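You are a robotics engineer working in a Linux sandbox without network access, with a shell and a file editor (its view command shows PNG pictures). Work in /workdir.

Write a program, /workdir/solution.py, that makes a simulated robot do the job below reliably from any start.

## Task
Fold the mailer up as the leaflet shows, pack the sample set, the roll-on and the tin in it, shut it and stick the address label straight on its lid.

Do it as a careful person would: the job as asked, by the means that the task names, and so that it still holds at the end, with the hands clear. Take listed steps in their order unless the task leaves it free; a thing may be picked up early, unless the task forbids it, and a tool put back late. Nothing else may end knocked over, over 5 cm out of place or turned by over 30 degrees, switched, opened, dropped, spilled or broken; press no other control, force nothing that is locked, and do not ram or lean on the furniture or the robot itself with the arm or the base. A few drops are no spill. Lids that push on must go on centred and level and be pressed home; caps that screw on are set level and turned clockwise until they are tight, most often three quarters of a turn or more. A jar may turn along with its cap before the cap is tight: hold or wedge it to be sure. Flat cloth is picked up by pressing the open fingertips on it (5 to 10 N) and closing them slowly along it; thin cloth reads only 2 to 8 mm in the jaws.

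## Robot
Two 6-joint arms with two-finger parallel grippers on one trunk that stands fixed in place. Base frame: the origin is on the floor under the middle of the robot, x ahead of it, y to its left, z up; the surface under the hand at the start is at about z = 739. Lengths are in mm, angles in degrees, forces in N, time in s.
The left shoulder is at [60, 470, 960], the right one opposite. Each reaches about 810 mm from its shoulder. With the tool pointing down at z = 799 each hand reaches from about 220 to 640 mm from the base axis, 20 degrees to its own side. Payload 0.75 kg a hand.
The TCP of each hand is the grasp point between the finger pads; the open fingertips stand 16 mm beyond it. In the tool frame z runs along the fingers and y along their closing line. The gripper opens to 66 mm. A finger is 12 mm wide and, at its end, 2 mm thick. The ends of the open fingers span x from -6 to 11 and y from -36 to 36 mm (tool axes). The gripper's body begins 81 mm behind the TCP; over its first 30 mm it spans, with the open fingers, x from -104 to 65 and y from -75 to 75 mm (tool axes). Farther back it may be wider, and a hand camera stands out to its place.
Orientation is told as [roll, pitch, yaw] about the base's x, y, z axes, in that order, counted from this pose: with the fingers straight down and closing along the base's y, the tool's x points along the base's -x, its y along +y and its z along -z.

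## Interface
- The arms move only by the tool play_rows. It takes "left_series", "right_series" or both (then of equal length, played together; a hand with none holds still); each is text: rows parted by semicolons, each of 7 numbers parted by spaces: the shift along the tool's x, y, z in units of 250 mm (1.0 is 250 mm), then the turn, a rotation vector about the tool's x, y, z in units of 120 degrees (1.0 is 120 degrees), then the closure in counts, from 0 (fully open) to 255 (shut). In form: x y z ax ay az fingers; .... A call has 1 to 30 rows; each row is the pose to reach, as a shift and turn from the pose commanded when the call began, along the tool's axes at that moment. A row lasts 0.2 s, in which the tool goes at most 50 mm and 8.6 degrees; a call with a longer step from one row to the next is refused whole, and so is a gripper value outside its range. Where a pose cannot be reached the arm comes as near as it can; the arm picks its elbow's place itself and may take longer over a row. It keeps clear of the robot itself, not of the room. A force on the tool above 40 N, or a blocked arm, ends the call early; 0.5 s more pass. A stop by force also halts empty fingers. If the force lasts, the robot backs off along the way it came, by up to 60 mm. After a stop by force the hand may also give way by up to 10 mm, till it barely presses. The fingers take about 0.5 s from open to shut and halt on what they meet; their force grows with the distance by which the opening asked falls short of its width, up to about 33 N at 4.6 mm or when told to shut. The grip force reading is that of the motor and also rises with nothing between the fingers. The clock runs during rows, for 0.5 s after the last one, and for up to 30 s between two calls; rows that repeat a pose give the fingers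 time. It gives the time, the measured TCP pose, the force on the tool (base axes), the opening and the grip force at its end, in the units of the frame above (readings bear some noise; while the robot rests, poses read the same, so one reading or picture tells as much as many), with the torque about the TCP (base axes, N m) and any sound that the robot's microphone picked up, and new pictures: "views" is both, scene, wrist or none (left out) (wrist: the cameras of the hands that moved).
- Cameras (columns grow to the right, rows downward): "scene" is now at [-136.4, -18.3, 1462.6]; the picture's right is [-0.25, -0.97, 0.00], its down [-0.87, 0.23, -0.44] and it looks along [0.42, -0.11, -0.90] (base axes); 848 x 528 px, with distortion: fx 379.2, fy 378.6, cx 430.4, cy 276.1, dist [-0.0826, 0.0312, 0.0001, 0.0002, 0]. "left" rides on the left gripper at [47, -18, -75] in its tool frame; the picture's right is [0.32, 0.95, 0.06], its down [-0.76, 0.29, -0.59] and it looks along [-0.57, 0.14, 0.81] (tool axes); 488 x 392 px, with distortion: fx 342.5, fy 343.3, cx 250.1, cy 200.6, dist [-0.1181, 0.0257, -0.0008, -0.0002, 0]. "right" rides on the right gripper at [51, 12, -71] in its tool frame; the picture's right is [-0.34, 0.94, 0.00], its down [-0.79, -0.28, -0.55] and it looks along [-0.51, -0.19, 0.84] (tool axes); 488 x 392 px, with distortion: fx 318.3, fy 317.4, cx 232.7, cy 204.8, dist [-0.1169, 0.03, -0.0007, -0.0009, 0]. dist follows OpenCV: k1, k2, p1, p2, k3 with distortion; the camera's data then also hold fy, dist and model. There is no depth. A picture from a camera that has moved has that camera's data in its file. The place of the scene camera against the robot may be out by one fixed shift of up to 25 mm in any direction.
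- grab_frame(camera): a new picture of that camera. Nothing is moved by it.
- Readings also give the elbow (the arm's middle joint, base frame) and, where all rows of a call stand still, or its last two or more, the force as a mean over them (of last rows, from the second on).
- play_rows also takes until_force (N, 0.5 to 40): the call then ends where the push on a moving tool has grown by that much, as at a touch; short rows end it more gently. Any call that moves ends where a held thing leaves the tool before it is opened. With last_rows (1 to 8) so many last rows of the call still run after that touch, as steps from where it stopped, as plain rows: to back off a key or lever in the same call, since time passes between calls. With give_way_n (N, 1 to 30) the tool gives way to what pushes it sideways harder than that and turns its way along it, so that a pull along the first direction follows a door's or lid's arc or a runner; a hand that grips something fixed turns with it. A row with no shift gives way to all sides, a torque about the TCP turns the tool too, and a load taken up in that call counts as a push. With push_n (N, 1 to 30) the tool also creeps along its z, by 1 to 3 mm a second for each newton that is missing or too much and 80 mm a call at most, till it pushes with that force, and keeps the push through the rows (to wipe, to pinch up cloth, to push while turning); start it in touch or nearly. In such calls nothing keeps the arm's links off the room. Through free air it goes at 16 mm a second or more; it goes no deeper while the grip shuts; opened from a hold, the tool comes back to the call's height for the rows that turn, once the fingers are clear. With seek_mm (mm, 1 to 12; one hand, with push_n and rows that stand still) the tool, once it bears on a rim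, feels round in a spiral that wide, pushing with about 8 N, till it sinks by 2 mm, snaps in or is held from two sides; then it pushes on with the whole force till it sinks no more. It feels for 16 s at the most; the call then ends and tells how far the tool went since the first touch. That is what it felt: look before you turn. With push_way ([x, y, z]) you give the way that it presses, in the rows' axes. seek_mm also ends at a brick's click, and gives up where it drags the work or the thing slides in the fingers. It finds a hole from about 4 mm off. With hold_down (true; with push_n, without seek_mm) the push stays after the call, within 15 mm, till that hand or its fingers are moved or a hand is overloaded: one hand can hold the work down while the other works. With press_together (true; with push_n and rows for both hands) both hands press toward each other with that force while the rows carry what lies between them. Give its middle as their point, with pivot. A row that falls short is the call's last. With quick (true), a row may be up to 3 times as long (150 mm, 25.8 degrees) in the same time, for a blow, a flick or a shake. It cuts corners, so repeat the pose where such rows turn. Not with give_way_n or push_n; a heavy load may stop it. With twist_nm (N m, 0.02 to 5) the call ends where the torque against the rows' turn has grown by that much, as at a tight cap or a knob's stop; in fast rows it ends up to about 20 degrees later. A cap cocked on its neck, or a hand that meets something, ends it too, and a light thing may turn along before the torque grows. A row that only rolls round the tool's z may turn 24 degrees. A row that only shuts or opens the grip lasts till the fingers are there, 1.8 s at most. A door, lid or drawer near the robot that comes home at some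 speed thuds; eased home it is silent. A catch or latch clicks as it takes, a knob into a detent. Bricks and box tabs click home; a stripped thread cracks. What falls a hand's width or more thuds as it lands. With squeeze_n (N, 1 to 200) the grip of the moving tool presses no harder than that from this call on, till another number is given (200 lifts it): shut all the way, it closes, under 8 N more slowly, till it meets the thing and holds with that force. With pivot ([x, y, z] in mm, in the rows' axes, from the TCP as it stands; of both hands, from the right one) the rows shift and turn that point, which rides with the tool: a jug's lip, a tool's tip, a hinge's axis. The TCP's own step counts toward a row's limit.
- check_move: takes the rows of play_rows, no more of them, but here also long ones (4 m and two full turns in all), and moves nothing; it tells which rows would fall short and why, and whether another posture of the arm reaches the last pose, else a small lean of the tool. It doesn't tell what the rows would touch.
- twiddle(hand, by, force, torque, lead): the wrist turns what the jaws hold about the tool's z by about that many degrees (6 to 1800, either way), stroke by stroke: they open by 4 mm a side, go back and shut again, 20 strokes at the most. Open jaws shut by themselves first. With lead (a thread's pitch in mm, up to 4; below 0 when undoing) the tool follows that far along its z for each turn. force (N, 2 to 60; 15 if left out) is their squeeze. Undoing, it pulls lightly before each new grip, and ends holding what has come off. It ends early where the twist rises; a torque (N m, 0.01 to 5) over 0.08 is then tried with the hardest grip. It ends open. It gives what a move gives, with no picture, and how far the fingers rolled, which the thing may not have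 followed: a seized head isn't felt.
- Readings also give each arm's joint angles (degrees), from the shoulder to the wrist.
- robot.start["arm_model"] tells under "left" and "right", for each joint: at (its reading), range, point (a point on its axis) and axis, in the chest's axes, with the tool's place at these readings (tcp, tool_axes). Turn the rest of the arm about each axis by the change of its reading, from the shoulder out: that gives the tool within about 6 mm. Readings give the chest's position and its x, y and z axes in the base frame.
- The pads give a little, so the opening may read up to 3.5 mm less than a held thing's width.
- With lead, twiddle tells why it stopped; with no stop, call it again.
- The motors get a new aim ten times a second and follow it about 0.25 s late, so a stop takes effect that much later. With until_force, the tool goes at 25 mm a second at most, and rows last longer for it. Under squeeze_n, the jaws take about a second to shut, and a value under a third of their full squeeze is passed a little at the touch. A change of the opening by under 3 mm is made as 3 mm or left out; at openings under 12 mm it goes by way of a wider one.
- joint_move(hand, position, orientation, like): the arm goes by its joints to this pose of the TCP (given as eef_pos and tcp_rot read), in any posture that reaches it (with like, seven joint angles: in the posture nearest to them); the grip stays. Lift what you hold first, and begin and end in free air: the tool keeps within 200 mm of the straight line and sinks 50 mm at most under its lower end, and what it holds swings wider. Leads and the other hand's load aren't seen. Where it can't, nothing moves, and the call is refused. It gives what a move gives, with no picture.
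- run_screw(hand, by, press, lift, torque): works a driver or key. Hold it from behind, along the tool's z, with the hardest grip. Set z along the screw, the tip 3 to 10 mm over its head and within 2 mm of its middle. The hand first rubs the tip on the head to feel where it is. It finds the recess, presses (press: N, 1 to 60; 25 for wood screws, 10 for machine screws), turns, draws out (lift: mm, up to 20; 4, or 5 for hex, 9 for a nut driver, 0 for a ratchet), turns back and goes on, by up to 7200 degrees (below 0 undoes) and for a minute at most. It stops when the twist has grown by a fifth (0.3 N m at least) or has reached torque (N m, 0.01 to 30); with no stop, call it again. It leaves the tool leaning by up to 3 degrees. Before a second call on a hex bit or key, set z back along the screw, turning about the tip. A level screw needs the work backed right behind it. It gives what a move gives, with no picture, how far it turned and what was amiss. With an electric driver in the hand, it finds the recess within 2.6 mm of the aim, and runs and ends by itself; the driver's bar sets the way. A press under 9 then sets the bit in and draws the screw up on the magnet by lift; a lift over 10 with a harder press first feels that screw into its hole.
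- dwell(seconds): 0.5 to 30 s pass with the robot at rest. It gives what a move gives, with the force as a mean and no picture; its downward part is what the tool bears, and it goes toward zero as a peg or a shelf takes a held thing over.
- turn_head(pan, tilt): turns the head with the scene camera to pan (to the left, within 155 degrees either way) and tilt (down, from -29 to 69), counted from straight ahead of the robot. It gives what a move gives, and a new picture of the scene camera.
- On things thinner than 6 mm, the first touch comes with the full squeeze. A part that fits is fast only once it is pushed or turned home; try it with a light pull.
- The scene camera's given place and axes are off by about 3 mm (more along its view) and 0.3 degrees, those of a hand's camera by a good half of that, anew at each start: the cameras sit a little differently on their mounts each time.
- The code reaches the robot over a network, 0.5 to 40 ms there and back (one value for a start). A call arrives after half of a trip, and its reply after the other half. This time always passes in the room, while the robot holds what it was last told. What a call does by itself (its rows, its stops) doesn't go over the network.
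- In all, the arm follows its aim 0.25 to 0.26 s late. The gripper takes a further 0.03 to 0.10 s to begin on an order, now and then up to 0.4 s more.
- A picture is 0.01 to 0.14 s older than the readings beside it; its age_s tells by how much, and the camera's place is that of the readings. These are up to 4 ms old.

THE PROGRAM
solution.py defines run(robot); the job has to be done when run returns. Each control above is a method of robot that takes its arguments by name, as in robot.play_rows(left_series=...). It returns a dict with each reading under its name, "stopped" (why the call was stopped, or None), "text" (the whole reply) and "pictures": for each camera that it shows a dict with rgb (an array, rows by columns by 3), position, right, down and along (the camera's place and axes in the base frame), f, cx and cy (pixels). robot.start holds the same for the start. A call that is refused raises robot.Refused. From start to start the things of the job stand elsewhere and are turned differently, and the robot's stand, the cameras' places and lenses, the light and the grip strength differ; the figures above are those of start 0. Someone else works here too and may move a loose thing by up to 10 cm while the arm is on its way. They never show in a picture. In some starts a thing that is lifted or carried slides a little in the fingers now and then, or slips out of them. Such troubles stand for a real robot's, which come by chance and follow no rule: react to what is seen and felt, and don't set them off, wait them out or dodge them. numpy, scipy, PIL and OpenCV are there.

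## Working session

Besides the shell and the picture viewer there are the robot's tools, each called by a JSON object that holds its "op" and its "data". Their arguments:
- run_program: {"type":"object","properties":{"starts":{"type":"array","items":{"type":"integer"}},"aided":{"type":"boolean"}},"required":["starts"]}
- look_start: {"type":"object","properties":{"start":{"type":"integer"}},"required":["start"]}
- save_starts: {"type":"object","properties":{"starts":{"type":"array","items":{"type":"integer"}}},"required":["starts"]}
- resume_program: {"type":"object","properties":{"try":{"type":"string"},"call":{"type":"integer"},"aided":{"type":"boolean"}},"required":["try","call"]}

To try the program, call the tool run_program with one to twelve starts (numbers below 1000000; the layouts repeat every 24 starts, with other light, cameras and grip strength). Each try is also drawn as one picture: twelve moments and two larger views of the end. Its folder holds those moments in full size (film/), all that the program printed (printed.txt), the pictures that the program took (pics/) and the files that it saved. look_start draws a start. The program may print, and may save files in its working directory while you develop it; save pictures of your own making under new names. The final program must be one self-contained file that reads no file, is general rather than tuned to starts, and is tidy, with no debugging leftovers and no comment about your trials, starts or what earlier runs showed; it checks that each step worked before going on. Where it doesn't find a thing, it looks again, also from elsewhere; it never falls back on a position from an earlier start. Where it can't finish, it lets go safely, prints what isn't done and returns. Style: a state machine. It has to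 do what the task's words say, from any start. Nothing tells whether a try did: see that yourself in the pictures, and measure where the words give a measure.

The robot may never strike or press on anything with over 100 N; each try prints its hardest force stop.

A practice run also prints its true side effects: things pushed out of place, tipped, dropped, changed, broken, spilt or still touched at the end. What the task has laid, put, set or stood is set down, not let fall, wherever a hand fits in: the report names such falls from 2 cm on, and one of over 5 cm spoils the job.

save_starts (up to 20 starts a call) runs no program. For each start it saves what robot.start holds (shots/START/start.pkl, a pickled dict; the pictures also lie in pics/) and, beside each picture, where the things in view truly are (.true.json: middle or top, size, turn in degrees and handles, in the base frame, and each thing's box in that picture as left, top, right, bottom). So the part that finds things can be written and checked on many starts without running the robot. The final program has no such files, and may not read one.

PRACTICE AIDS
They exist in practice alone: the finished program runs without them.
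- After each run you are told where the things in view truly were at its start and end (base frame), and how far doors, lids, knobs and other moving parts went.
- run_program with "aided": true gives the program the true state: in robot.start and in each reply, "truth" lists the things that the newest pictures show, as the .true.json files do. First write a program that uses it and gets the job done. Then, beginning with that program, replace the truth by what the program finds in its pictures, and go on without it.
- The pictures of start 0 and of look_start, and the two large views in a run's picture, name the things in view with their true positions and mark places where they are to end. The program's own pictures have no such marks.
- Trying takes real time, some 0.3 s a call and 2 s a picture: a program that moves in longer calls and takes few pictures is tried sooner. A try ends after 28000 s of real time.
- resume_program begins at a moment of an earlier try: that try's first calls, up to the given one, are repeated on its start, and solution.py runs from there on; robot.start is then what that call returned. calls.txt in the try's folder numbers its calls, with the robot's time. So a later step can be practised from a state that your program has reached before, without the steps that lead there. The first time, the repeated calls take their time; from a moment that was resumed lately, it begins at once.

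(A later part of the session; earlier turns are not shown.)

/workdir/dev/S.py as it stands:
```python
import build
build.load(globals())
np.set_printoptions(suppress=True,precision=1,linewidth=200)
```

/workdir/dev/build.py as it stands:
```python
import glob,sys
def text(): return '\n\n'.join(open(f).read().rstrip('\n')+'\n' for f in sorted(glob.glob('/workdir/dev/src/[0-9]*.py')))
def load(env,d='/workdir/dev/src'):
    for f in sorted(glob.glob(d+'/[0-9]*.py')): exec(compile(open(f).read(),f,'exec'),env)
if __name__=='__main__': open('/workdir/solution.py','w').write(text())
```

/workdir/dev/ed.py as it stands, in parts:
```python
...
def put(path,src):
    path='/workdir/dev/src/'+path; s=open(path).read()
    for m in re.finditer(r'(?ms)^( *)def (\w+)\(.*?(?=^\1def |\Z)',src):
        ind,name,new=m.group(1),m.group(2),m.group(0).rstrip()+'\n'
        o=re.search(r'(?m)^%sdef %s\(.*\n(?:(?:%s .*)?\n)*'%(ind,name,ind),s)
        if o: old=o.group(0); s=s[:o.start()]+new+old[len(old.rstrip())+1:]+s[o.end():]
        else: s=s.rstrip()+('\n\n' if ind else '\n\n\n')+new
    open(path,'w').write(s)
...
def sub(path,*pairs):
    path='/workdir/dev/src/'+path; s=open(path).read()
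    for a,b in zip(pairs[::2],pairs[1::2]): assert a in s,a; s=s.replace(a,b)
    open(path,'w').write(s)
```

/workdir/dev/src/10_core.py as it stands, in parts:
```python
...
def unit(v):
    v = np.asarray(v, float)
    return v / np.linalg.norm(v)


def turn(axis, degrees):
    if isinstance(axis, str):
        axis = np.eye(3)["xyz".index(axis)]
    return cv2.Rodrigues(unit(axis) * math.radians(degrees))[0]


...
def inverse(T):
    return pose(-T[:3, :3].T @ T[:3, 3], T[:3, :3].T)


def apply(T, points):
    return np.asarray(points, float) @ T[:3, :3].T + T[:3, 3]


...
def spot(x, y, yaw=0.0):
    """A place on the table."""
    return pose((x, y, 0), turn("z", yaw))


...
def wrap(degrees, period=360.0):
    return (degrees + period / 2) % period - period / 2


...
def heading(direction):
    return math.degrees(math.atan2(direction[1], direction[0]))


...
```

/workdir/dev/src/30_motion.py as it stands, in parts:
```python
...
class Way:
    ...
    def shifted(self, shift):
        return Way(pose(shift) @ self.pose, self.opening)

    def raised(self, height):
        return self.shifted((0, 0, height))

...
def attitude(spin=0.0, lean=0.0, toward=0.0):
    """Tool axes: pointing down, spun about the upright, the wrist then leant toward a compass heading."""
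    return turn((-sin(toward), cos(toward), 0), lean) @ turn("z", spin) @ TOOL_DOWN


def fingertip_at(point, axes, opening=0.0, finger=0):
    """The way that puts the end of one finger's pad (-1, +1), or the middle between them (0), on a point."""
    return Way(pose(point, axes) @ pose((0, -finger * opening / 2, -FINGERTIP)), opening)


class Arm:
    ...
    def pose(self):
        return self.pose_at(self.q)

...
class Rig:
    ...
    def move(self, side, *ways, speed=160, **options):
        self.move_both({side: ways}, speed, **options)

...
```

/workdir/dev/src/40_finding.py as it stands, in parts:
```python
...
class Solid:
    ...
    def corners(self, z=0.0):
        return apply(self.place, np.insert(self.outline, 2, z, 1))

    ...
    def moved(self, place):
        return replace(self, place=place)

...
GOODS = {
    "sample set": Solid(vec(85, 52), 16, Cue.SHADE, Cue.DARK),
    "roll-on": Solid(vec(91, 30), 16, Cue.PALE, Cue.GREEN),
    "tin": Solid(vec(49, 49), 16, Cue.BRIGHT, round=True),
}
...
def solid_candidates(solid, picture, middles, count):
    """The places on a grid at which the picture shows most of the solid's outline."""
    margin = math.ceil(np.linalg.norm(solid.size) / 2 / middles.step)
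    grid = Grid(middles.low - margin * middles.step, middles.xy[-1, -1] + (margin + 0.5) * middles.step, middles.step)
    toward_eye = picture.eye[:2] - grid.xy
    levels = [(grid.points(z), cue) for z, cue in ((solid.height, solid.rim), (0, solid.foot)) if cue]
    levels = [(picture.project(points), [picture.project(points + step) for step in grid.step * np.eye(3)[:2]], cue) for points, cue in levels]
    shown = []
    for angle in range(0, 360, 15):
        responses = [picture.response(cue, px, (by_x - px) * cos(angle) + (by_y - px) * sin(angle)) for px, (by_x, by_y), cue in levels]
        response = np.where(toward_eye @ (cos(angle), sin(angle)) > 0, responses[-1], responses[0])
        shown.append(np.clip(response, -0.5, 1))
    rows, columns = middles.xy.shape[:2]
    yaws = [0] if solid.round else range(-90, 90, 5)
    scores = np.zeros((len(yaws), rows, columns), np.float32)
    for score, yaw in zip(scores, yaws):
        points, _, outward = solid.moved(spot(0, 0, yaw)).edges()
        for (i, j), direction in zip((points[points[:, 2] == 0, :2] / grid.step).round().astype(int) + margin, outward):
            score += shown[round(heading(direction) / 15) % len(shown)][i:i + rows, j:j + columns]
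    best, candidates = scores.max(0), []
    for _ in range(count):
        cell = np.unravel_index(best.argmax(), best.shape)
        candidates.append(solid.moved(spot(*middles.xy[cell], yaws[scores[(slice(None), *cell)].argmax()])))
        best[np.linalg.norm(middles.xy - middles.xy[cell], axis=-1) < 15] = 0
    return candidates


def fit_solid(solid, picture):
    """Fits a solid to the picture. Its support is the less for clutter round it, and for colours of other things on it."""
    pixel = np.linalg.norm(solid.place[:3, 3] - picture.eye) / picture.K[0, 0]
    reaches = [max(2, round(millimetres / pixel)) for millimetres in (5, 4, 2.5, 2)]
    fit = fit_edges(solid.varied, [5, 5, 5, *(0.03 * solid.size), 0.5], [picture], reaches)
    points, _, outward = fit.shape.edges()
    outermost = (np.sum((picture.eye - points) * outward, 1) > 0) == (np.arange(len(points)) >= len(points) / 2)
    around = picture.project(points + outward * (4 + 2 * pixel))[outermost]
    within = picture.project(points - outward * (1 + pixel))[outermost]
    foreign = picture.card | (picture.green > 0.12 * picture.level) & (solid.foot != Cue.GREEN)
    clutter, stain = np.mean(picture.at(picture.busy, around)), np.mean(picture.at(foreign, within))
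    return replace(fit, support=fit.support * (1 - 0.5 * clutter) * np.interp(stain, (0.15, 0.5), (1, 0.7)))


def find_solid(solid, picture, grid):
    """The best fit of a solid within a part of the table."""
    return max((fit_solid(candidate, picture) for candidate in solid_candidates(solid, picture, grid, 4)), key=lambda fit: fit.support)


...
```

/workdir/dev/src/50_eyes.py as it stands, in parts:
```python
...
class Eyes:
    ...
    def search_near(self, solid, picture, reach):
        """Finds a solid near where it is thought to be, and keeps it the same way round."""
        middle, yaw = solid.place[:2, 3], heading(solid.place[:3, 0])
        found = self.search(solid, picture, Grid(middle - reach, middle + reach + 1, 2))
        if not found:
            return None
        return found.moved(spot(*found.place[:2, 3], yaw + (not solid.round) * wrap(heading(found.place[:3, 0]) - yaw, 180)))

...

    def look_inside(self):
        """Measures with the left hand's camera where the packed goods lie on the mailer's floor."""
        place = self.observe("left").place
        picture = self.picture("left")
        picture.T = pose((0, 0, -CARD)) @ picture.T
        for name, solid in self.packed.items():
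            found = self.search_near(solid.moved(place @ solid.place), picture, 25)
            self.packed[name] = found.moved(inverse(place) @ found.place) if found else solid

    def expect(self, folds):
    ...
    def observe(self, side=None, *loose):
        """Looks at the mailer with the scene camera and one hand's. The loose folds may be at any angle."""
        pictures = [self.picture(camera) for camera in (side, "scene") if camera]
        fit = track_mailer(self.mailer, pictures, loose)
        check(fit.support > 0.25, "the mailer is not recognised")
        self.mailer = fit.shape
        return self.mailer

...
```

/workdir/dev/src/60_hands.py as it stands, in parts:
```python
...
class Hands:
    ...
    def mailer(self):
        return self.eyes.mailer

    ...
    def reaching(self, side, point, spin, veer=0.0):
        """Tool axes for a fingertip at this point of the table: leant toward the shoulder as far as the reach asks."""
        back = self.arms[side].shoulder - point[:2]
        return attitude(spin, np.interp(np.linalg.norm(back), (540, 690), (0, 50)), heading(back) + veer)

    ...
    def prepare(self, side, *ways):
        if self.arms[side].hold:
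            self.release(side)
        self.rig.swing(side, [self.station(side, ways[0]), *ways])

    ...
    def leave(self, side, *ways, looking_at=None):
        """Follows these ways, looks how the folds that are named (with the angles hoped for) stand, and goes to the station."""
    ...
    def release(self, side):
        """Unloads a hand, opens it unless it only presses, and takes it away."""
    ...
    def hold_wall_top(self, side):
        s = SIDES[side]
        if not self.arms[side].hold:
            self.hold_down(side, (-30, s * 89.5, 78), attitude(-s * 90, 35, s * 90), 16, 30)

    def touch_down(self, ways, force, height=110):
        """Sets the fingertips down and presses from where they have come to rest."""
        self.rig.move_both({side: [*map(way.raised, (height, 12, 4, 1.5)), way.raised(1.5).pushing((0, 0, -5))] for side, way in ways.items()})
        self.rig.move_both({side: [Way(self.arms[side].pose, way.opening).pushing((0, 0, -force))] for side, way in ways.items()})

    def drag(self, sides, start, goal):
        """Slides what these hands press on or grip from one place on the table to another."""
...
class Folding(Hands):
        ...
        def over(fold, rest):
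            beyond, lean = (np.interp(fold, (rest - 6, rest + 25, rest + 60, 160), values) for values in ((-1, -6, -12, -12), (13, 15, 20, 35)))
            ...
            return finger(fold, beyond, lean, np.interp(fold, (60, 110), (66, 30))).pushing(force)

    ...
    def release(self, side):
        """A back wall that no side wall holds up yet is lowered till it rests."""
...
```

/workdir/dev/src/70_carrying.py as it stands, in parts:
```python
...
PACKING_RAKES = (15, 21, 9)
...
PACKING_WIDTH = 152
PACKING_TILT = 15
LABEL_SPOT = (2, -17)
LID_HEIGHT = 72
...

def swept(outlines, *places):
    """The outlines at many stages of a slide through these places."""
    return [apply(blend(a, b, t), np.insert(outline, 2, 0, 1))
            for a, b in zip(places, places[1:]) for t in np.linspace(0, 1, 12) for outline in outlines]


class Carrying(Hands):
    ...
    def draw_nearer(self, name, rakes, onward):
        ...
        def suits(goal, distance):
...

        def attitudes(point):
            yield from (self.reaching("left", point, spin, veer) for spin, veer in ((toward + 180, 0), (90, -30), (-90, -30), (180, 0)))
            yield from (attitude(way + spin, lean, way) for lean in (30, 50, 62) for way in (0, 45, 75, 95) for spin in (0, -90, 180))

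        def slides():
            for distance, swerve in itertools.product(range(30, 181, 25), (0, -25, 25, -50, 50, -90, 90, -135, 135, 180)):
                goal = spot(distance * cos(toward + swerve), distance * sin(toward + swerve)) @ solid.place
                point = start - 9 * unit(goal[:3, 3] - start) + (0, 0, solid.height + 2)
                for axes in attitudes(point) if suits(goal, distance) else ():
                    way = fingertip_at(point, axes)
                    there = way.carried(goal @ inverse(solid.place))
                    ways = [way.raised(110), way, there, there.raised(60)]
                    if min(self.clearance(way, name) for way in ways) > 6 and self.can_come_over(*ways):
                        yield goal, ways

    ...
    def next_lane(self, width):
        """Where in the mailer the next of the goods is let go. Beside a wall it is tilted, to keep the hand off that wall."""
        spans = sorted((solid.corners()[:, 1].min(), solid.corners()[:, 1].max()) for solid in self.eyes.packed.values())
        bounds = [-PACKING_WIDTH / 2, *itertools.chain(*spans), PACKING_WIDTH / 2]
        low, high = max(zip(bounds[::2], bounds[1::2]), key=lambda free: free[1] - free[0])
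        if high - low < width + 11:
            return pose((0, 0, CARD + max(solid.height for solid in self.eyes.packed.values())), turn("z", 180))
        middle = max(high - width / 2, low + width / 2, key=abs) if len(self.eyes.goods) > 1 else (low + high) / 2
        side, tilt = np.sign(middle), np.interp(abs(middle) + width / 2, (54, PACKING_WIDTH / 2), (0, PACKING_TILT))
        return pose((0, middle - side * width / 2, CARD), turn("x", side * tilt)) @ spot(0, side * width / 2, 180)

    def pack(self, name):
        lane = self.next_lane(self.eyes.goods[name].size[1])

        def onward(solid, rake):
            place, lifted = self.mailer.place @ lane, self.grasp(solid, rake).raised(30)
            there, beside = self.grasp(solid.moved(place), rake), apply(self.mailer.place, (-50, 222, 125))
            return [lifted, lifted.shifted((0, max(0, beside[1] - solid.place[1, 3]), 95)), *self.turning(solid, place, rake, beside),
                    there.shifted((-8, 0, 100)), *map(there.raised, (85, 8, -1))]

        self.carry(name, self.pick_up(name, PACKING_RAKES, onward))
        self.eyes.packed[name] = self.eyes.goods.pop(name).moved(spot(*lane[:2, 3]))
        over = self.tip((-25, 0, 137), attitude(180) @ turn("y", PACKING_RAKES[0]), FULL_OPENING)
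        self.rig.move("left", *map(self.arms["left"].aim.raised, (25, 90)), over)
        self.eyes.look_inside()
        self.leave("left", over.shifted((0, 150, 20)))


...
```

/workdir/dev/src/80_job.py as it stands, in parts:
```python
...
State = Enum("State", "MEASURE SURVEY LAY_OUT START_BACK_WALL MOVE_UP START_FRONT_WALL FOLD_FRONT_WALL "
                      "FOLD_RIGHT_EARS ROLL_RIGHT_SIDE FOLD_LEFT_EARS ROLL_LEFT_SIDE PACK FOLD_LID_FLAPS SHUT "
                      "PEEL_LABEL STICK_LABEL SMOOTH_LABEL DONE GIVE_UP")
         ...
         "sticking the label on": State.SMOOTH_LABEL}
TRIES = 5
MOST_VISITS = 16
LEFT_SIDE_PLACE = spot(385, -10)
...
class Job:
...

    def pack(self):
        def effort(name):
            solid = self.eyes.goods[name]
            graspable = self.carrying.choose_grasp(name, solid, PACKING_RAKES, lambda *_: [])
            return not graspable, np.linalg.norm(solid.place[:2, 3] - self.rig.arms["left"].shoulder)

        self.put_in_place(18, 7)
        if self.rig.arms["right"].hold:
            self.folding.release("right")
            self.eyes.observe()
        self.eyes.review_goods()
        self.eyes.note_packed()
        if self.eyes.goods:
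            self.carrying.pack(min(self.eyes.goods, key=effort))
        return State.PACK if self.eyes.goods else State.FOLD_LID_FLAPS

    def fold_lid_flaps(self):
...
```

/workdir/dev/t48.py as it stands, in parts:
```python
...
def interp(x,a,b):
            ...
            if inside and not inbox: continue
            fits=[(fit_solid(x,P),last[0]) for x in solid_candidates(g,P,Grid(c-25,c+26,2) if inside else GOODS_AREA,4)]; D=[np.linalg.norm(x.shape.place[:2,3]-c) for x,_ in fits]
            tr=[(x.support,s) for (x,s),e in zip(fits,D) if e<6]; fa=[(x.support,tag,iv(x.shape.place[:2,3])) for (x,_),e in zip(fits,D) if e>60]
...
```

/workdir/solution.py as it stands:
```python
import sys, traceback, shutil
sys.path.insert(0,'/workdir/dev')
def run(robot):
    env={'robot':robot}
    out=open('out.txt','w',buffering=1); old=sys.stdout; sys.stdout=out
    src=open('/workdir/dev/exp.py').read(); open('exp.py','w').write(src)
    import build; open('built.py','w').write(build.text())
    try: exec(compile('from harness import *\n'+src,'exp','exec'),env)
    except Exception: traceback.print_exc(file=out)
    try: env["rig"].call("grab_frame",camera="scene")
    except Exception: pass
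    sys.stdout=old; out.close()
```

View /workdir/pics/m.png

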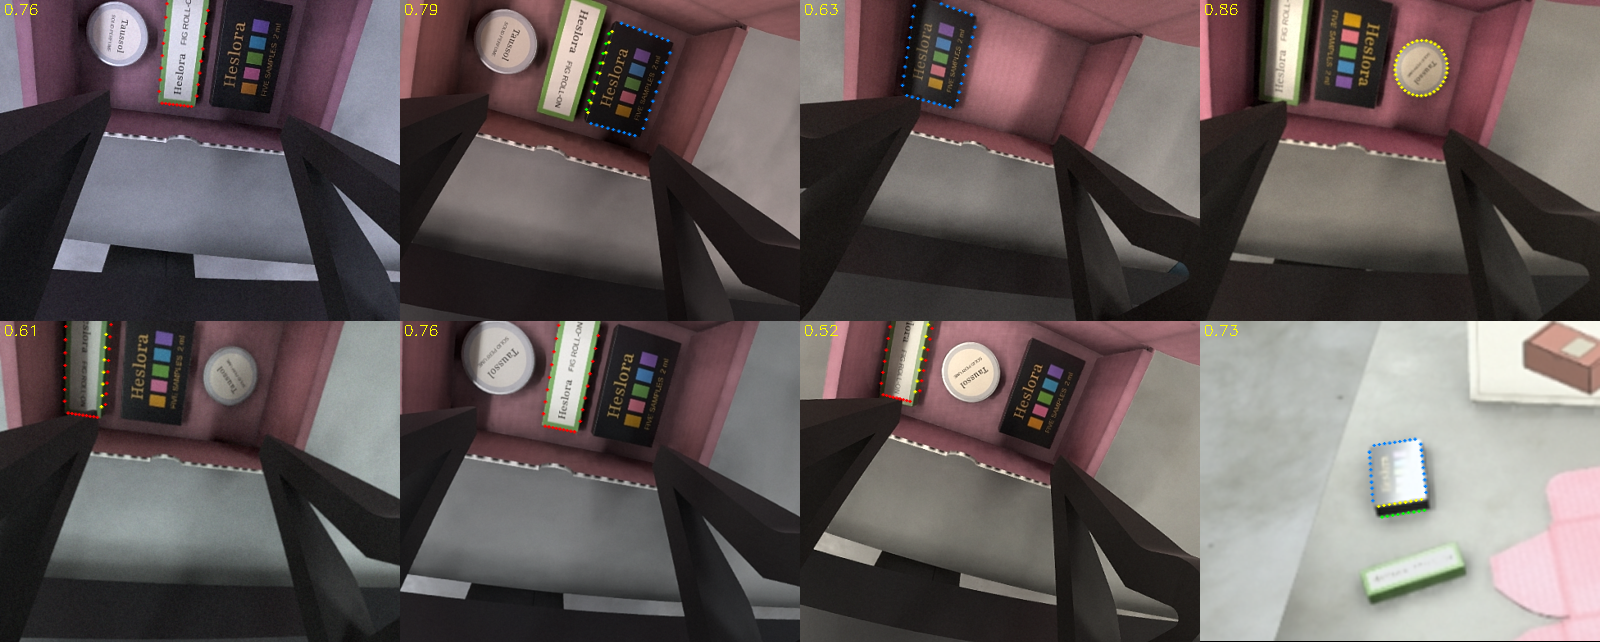

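```bash
cd /workdir/dev && cat > e_.py <<'EOF'
from ed import *
sub('40_finding.py','''    clutter, stain = np.mean(picture.at(picture.busy, around)), np.mean(picture.at(foreign, within))
''','''    clutter, stain = np.mean(picture.at(picture.busy, around)), np.mean(picture.at(foreign, within) - picture.at(foreign, around))
''','axis=-1) < 15] = 0','axis=-1) < min(15, rows * middles.step / 8)] = 0','solid_candidates(solid, picture, grid, 4)','solid_candidates(solid, picture, grid, 6)')
put('50_eyes.py','''    def look_inside(self):
        """Measures with the left hand's camera where the packed goods lie on the mailer's floor."""
        place = self.observe("left").place
        picture = self.picture("left")
        picture.T = pose((0, 0, -CARD)) @ picture.T
        for name, solid in self.packed.items():
            found = self.search_near(solid.moved(place @ solid.place), picture, 22)
            self.packed[name] = found.moved(inverse(place) @ found.place) if found else solid
''')
sub('70_carrying.py','''        over = self.tip((-25, 0, 137), attitude(180) @ turn("y", PACKING_RAKES[0]), FULL_OPENING)
        self.rig.move("left", *map(self.arms["left"].aim.raised, (25, 90)), over)
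        self.eyes.look_inside()
        self.leave("left", over.shifted((0, 150, 20)))
''','''        self.rig.move("left", *map(self.arms["left"].aim.raised, (25, 90)))
        self.look_inside()

    def overlooking(self):
        return self.tip((-15, 35, 195), attitude(180) @ turn("y", 24), FULL_OPENING)

    def look_inside(self):
        self.rig.move("left", self.overlooking())
        self.eyes.look_inside()
        self.leave("left", self.overlooking())

    def draw_inward(self, name):
        """While one hand holds the mailer, the other's fingertips slide one of the packed goods off the walls."""
        solid = self.eyes.packed[name]
        (u, v), yaw, limit = solid.place[:2, 3], heading(solid.place[:3, 0]), (PACKING_WIDTH - solid.size[1]) / 2 - 5
        side = "left" if v > 0 else "right"
        goal = spot(PACKING_MIDDLE, np.clip(v, -limit, limit), yaw - (not solid.round) * np.clip(wrap(yaw, 180), -10, 10))
        axes = turn("x", SIDES[side] * np.interp(abs(v), (50, 70), (0, 10))) @ attitude(180) @ turn("y", PACKING_RAKES[0])
        way = self.tip((np.clip(u, -8, 4), np.clip(v, -72, 72), CARD + solid.height + 2), axes)
        beside = way.shifted((-40, SIDES[side] * 150, 110))
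        self.hold_wall_top(OTHER[side])
        self.prepare(side, beside, way.raised(110), way)
        self.rig.move(side, beside)
        self.touch_down({side: way}, 6)
        self.drag([side], self.mailer.place @ solid.place, self.mailer.place @ goal)
        self.eyes.packed[name] = solid.moved(goal)
        self.leave(side, *map(self.arms[side].aim.raised, (5, 110)), beside)
        self.release(OTHER[side])
        self.prepare("left", self.overlooking())
        self.look_inside()
''','PACKING_TILT = 15\n','PACKING_MIDDLE = 1\nPACKING_TILT = 15\n',
'return pose((0, middle - side * width / 2, CARD)','return pose((PACKING_MIDDLE, middle - side * width / 2, CARD)',
'''def swept(outlines''','''def overstep(solid):
    """How far (mm) one of the packed goods juts into the room that the lid's wings and tuck flap need."""
    u, v, _ = solid.corners().T
    return max(np.abs(v).max() - 83, -u.min() - 52)


def swept(outlines''',
'''        def attitudes(point):
            yield from (self.reaching("left", point, spin, veer) for spin, veer in ((toward + 180, 0), (90, -30), (-90, -30), (180, 0)))
            yield from (attitude(way + spin, lean, way) for lean in (30, 50, 62) for way in (0, 45, 75, 95) for spin in (0, -90, 180))
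''','''        def touches(goal):
            """The fingertips on its middle or, where that is too near the robot's deck, on its far end."""
            far_end = max(apply(solid.place, np.outer((-1, 1), (solid.size[0] / 2 - 12, 0, 0))), key=lambda end: end[0])
            for point in np.add((start - 9 * unit(goal[:3, 3] - start), far_end), (0, 0, solid.height + 2)):
                attitudes = [self.reaching("left", point, spin, veer) for spin, veer in ((toward + 180, 0), (90, -30), (-90, -30), (180, 0))]
                attitudes += [attitude(way + spin, lean, way) for lean in (30, 50, 62) for way in (0, 45, 75, 95) for spin in (0, -90, 180)]
                yield from (fingertip_at(point, axes) for axes in attitudes)
''','''                point = start - 9 * unit(goal[:3, 3] - start) + (0, 0, solid.height + 2)
                for axes in attitudes(point) if suits(goal, distance) else ():
                    way = fingertip_at(point, axes)
''','''                for way in touches(goal) if suits(goal, distance) else ():
''')
sub('80_job.py','ROLL_LEFT_SIDE PACK FOLD_LID_FLAPS','ROLL_LEFT_SIDE PACK CLEAR_WALLS FOLD_LID_FLAPS',
'''            return not graspable, np.linalg.norm''','''            return not graspable, name == "roll-on", np.linalg.norm''',
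'''    def pack(self):
''','''    def pack(self):
        """Packs one of the goods. If it can, the light roll-on goes last, so that the fingers do not nudge it later."""
''',
'''        return State.PACK if self.eyes.goods else State.FOLD_LID_FLAPS
''','''        return State.PACK if self.eyes.goods else State.CLEAR_WALLS

    def clear_walls(self):
        name = max(self.eyes.packed, key=lambda name: overstep(self.eyes.packed[name]))
        if overstep(self.eyes.packed[name]) < 0 or self.visits[self.state] > len(GOODS):
            return State.FOLD_LID_FLAPS
        self.carrying.draw_inward(name)
        return State.CLEAR_WALLS
''','TRIES = 5\nMOST_VISITS = 16','TRIES = 6\nMOST_VISITS = 20')
EOF
python3 e_.py; cat t32.py; sed -i 's/solid_candidates(g,P,Grid(c-25,c+26,2) if inside else GOODS_AREA,4)/solid_candidates(g,P,Grid(c-22+(0,7),c+23+(0,7),2) if inside else GOODS_AREA,6)/' t48.py; (timeout 570 python3 t48.py '065_start5[2-9]' > /tmp/a.txt 2>&1 & python3 t32b.py "range(12)" 2>&1 | cut -c1-150; wait); cat /tmp/a.txt
```

```text
# parking plans and pack-graspability over the layouts
from harness import *
import viz
LINES=pickle.load(open('lines.pkl','rb'))
def F(**k): return {n:k[short(n)] for n in PANELS if short(n) in k}
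BOX=F(fw=90,bw=90,lfe=90,lbe=90,low=90,lwt=90,liw=90,rfe=90,rbe=90,row=90,rwt=90,riw=90)
def setup(k):
    st,tr,tz=viz.shot(k); R=type('R',(),dict(start=st)); rig=Rig(R); e=Eyes(rig); J=Job(rig,e)
    e.label=replace(LABEL,place=spot(*tr['address label']['centre'][:2],tr['address label']['yaw']+90)); e.table_edge,e.leaflet=LINES[k]
    e.mailer=Mailer(spot(*tr['mailer']['centre'][:2],tr['mailer']['yaw']+90))
    e.goods={n:replace(g,size=vec(*tr[n]['size'][:2]),place=spot(*tr[n]['centre'][:2],tr[n]['yaw'])) for n,g in GOODS.items()}
    e.observe=lambda *a:e.mailer; e.review_goods=lambda:None; J.log=[]
    def park(n,p):
        C=J.carrying; ok=C.choose_grasp(n,e.goods[n],PARKING_RAKES,lambda s,r:[C.grasp(replace(s,place=p),r)])[0]
        J.log.append('%s%s>%s%s'%(n[0],showp(e.goods[n].place),showp(p),'' if ok else '!!')); e.goods[n]=replace(e.goods[n],place=p)
    def slide(p): J.log.append('slide'+showp(p)); e.mailer=e.mailer.moved(p)
    J.carrying.park=park; J.slide=slide; return J
px=lambda p:np.array([[(460-q[1])/2,(720-q[0])/2] for q in p]).astype(np.int32)
def draw(J,k):
    e=J.eyes; im=np.full((280,330,3),40,np.uint8)
    for c in e.mailer.corners(): cv2.polylines(im,[px(c)],True,(170,150,240))
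    for c in Mailer(J.places()[0]).corners(): cv2.polylines(im,[px(c)],True,(70,70,100))
    for g in e.goods.values(): cv2.polylines(im,[px(g.corners())],True,(0,255,255))
    for L in (e.table_edge,e.leaflet): cv2.polylines(im,[px(apply(L,[(-900,0,0),(900,0,0)]))],False,(255,255,255))
    for x in range(200,800,100):
        for y in range(-200,500,100): cv2.circle(im,tuple(px([(x,y)])[0].tolist()),2 if y==0 else 1,(255,120,0),-1)
    cv2.putText(im,str(k),(3,14),0,.5,(0,255,255)); return im
if __name__=='__main__':
    ims=[]
    for k in eval(sys.argv[1]):
        J=setup(k); e=J.eyes; g0=dict(e.goods)
        for i in range(9):
            if J.lay_out()!=State.LAY_OUT: break
        e.mailer=Mailer(PACKING_PLACE).folded(BOX); im=draw(J,k)
        for g in g0.values(): cv2.polylines(im,[px(g.corners())],True,(0,110,0))
        ims.append(im); print(k,'edge %.0f'%e.table_edge[1,3],*J.log,'P2',showp(J.places()[1]),showp(J.places()[2]),end=' | ')
        C=J.carrying
        while e.goods:
            ok={n:C.choose_grasp(n,g,PACKING_RAKES,lambda *_:[]) for n,g in e.goods.items()}; ok={n:v for n,v in ok.items() if v[0]}
            if not ok: print('STUCK',list(e.goods),end=''); break
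            n=next(iter(ok)); print(n[0],ok[n][1],end=' '); del e.goods[n]
        print()
    viz.sheet(ims,4)
0 67s carry 38s PACK carry:210/liw=6 carry:200/tf=3 carry:200/lid=3 carry:210/lid=3 pack:247/lid=3 pack:247/tf=3
1 78s carry 49s PACK carry:200/fw=5 carry:210/fw=5 carry:210/lwt=6 carry:210/liw=5 carry:210/riw=6
2 117s carry 69s DRAW s(534 1 y-124) PACK carry:210/liw=6 carry:210/riw=6
3 104s carry 67s PACK carry:210/liw=6 carry:210/riw=6
4 69s carry 40s PACK carry:210/liw=6 carry:210/riw=6 come_over:123/llw=4
5 75s carry 43s PACK carry:200/leaflet=4 carry:210/leaflet=4 carry:210/liw=6 carry:210/riw=6
6 74s carry 44s PACK carry:210/liw=6 carry:210/riw=6
7 83s carry 51s PACK carry:200/lid=3 carry:200/tf=3 carry:210/lid=3 pack:247/lid=3 pack:247/tf=3 carry:210/riw=6
8 72s carry 37s PACK DRAW r(555 265 y-30) carry:210/liw=6 carry:200/lid=3 carry:200/tf=3 carry:210/lid=3 pack:247/lid=3 pack:247/tf=3
9 103s carry 60s DRAW s(572 109 y55) PACK carry:210/liw=6 carry:210/riw=6
10 76s carry 41s PACK carry:210/liw=6 carry:200/lid=3 carry:200/tf=3 carry:210/lid=3 pack:247/lid=3 pack:247/tf=3
11 142s carry 80s PACK carry:210/liw=6 carry:210/riw=6
roll-on look_closely true 0.64@65/58:496 0.69@65/58:133 0.71@65/53:512 0.89@65/59:474 stain max 0.00
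roll-on pack true 0.48@65/57:528 0.49@65/57:525 0.51@65/57:493 0.53@65/59:522 stain max -0.09
roll-on survey true 0.78@65/53:084 0.79@65/56:084 0.81@65/55:082 0.88@65/57:082 stain max 0.00
sample set look_closely true 0.89@65/53:484 0.91@65/57:508 0.92@65/53:110 0.93@65/56:465 stain max 0.00
sample set pack true 0.00@65/53:529 0.00@65/53:532 0.00@65/57:525 0.00@65/57:528 stain max 0.00
sample set survey true 0.79@65/58:084 0.82@65/57:082 0.83@65/55:082 0.87@65/59:082 stain max 0.00
tin look_closely true 0.00@65/55:147 0.83@65/52:118 0.84@65/59:116 0.86@65/52:133 stain max 0.00
tin pack true 0.52@65/55:531 0.55@65/55:528 0.71@65/55:503 0.73@65/52:502 stain max -0.75
tin survey true 0.69@65/55:082 0.89@65/52:084 0.89@65/56:084 0.90@65/57:082 stain max 0.00
sample set false 0.57@65/57:082(680,-144) 0.55@65/56:084(679,-82) 0.54@65/53:084(663,-70) 0.52@65/53:512(575,305)
tin false 0.51@65/58:160(499,288) 0.48@65/58:084(642,132) 0.47@65/56:444(272,292) 0.46@65/55:082(663,-84)
roll-on false 0.40@65/57:108(243,232) 0.40@65/59:116(537,164) 0.39@65/56:151(252,304) 0.39@65/56:528(532,166)
```

```bash
cd /workdir; wc -l dev/src/*.py; cat dev/exp.py; cat build.py
```

```text
   148 dev/src/10_core.py
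   146 dev/src/15_pictures.py
   160 dev/src/20_mailer.py
   286 dev/src/30_motion.py
   268 dev/src/40_finding.py
   179 dev/src/50_eyes.py
   488 dev/src/60_hands.py
   359 dev/src/70_carrying.py
   274 dev/src/80_job.py
  2308 total
import S; S.TRIES=3; TEyes.cheat=False
rig,J=start(robot); J.run(); print('\nEND',J.state)cat: build.py: No such file or directory
```

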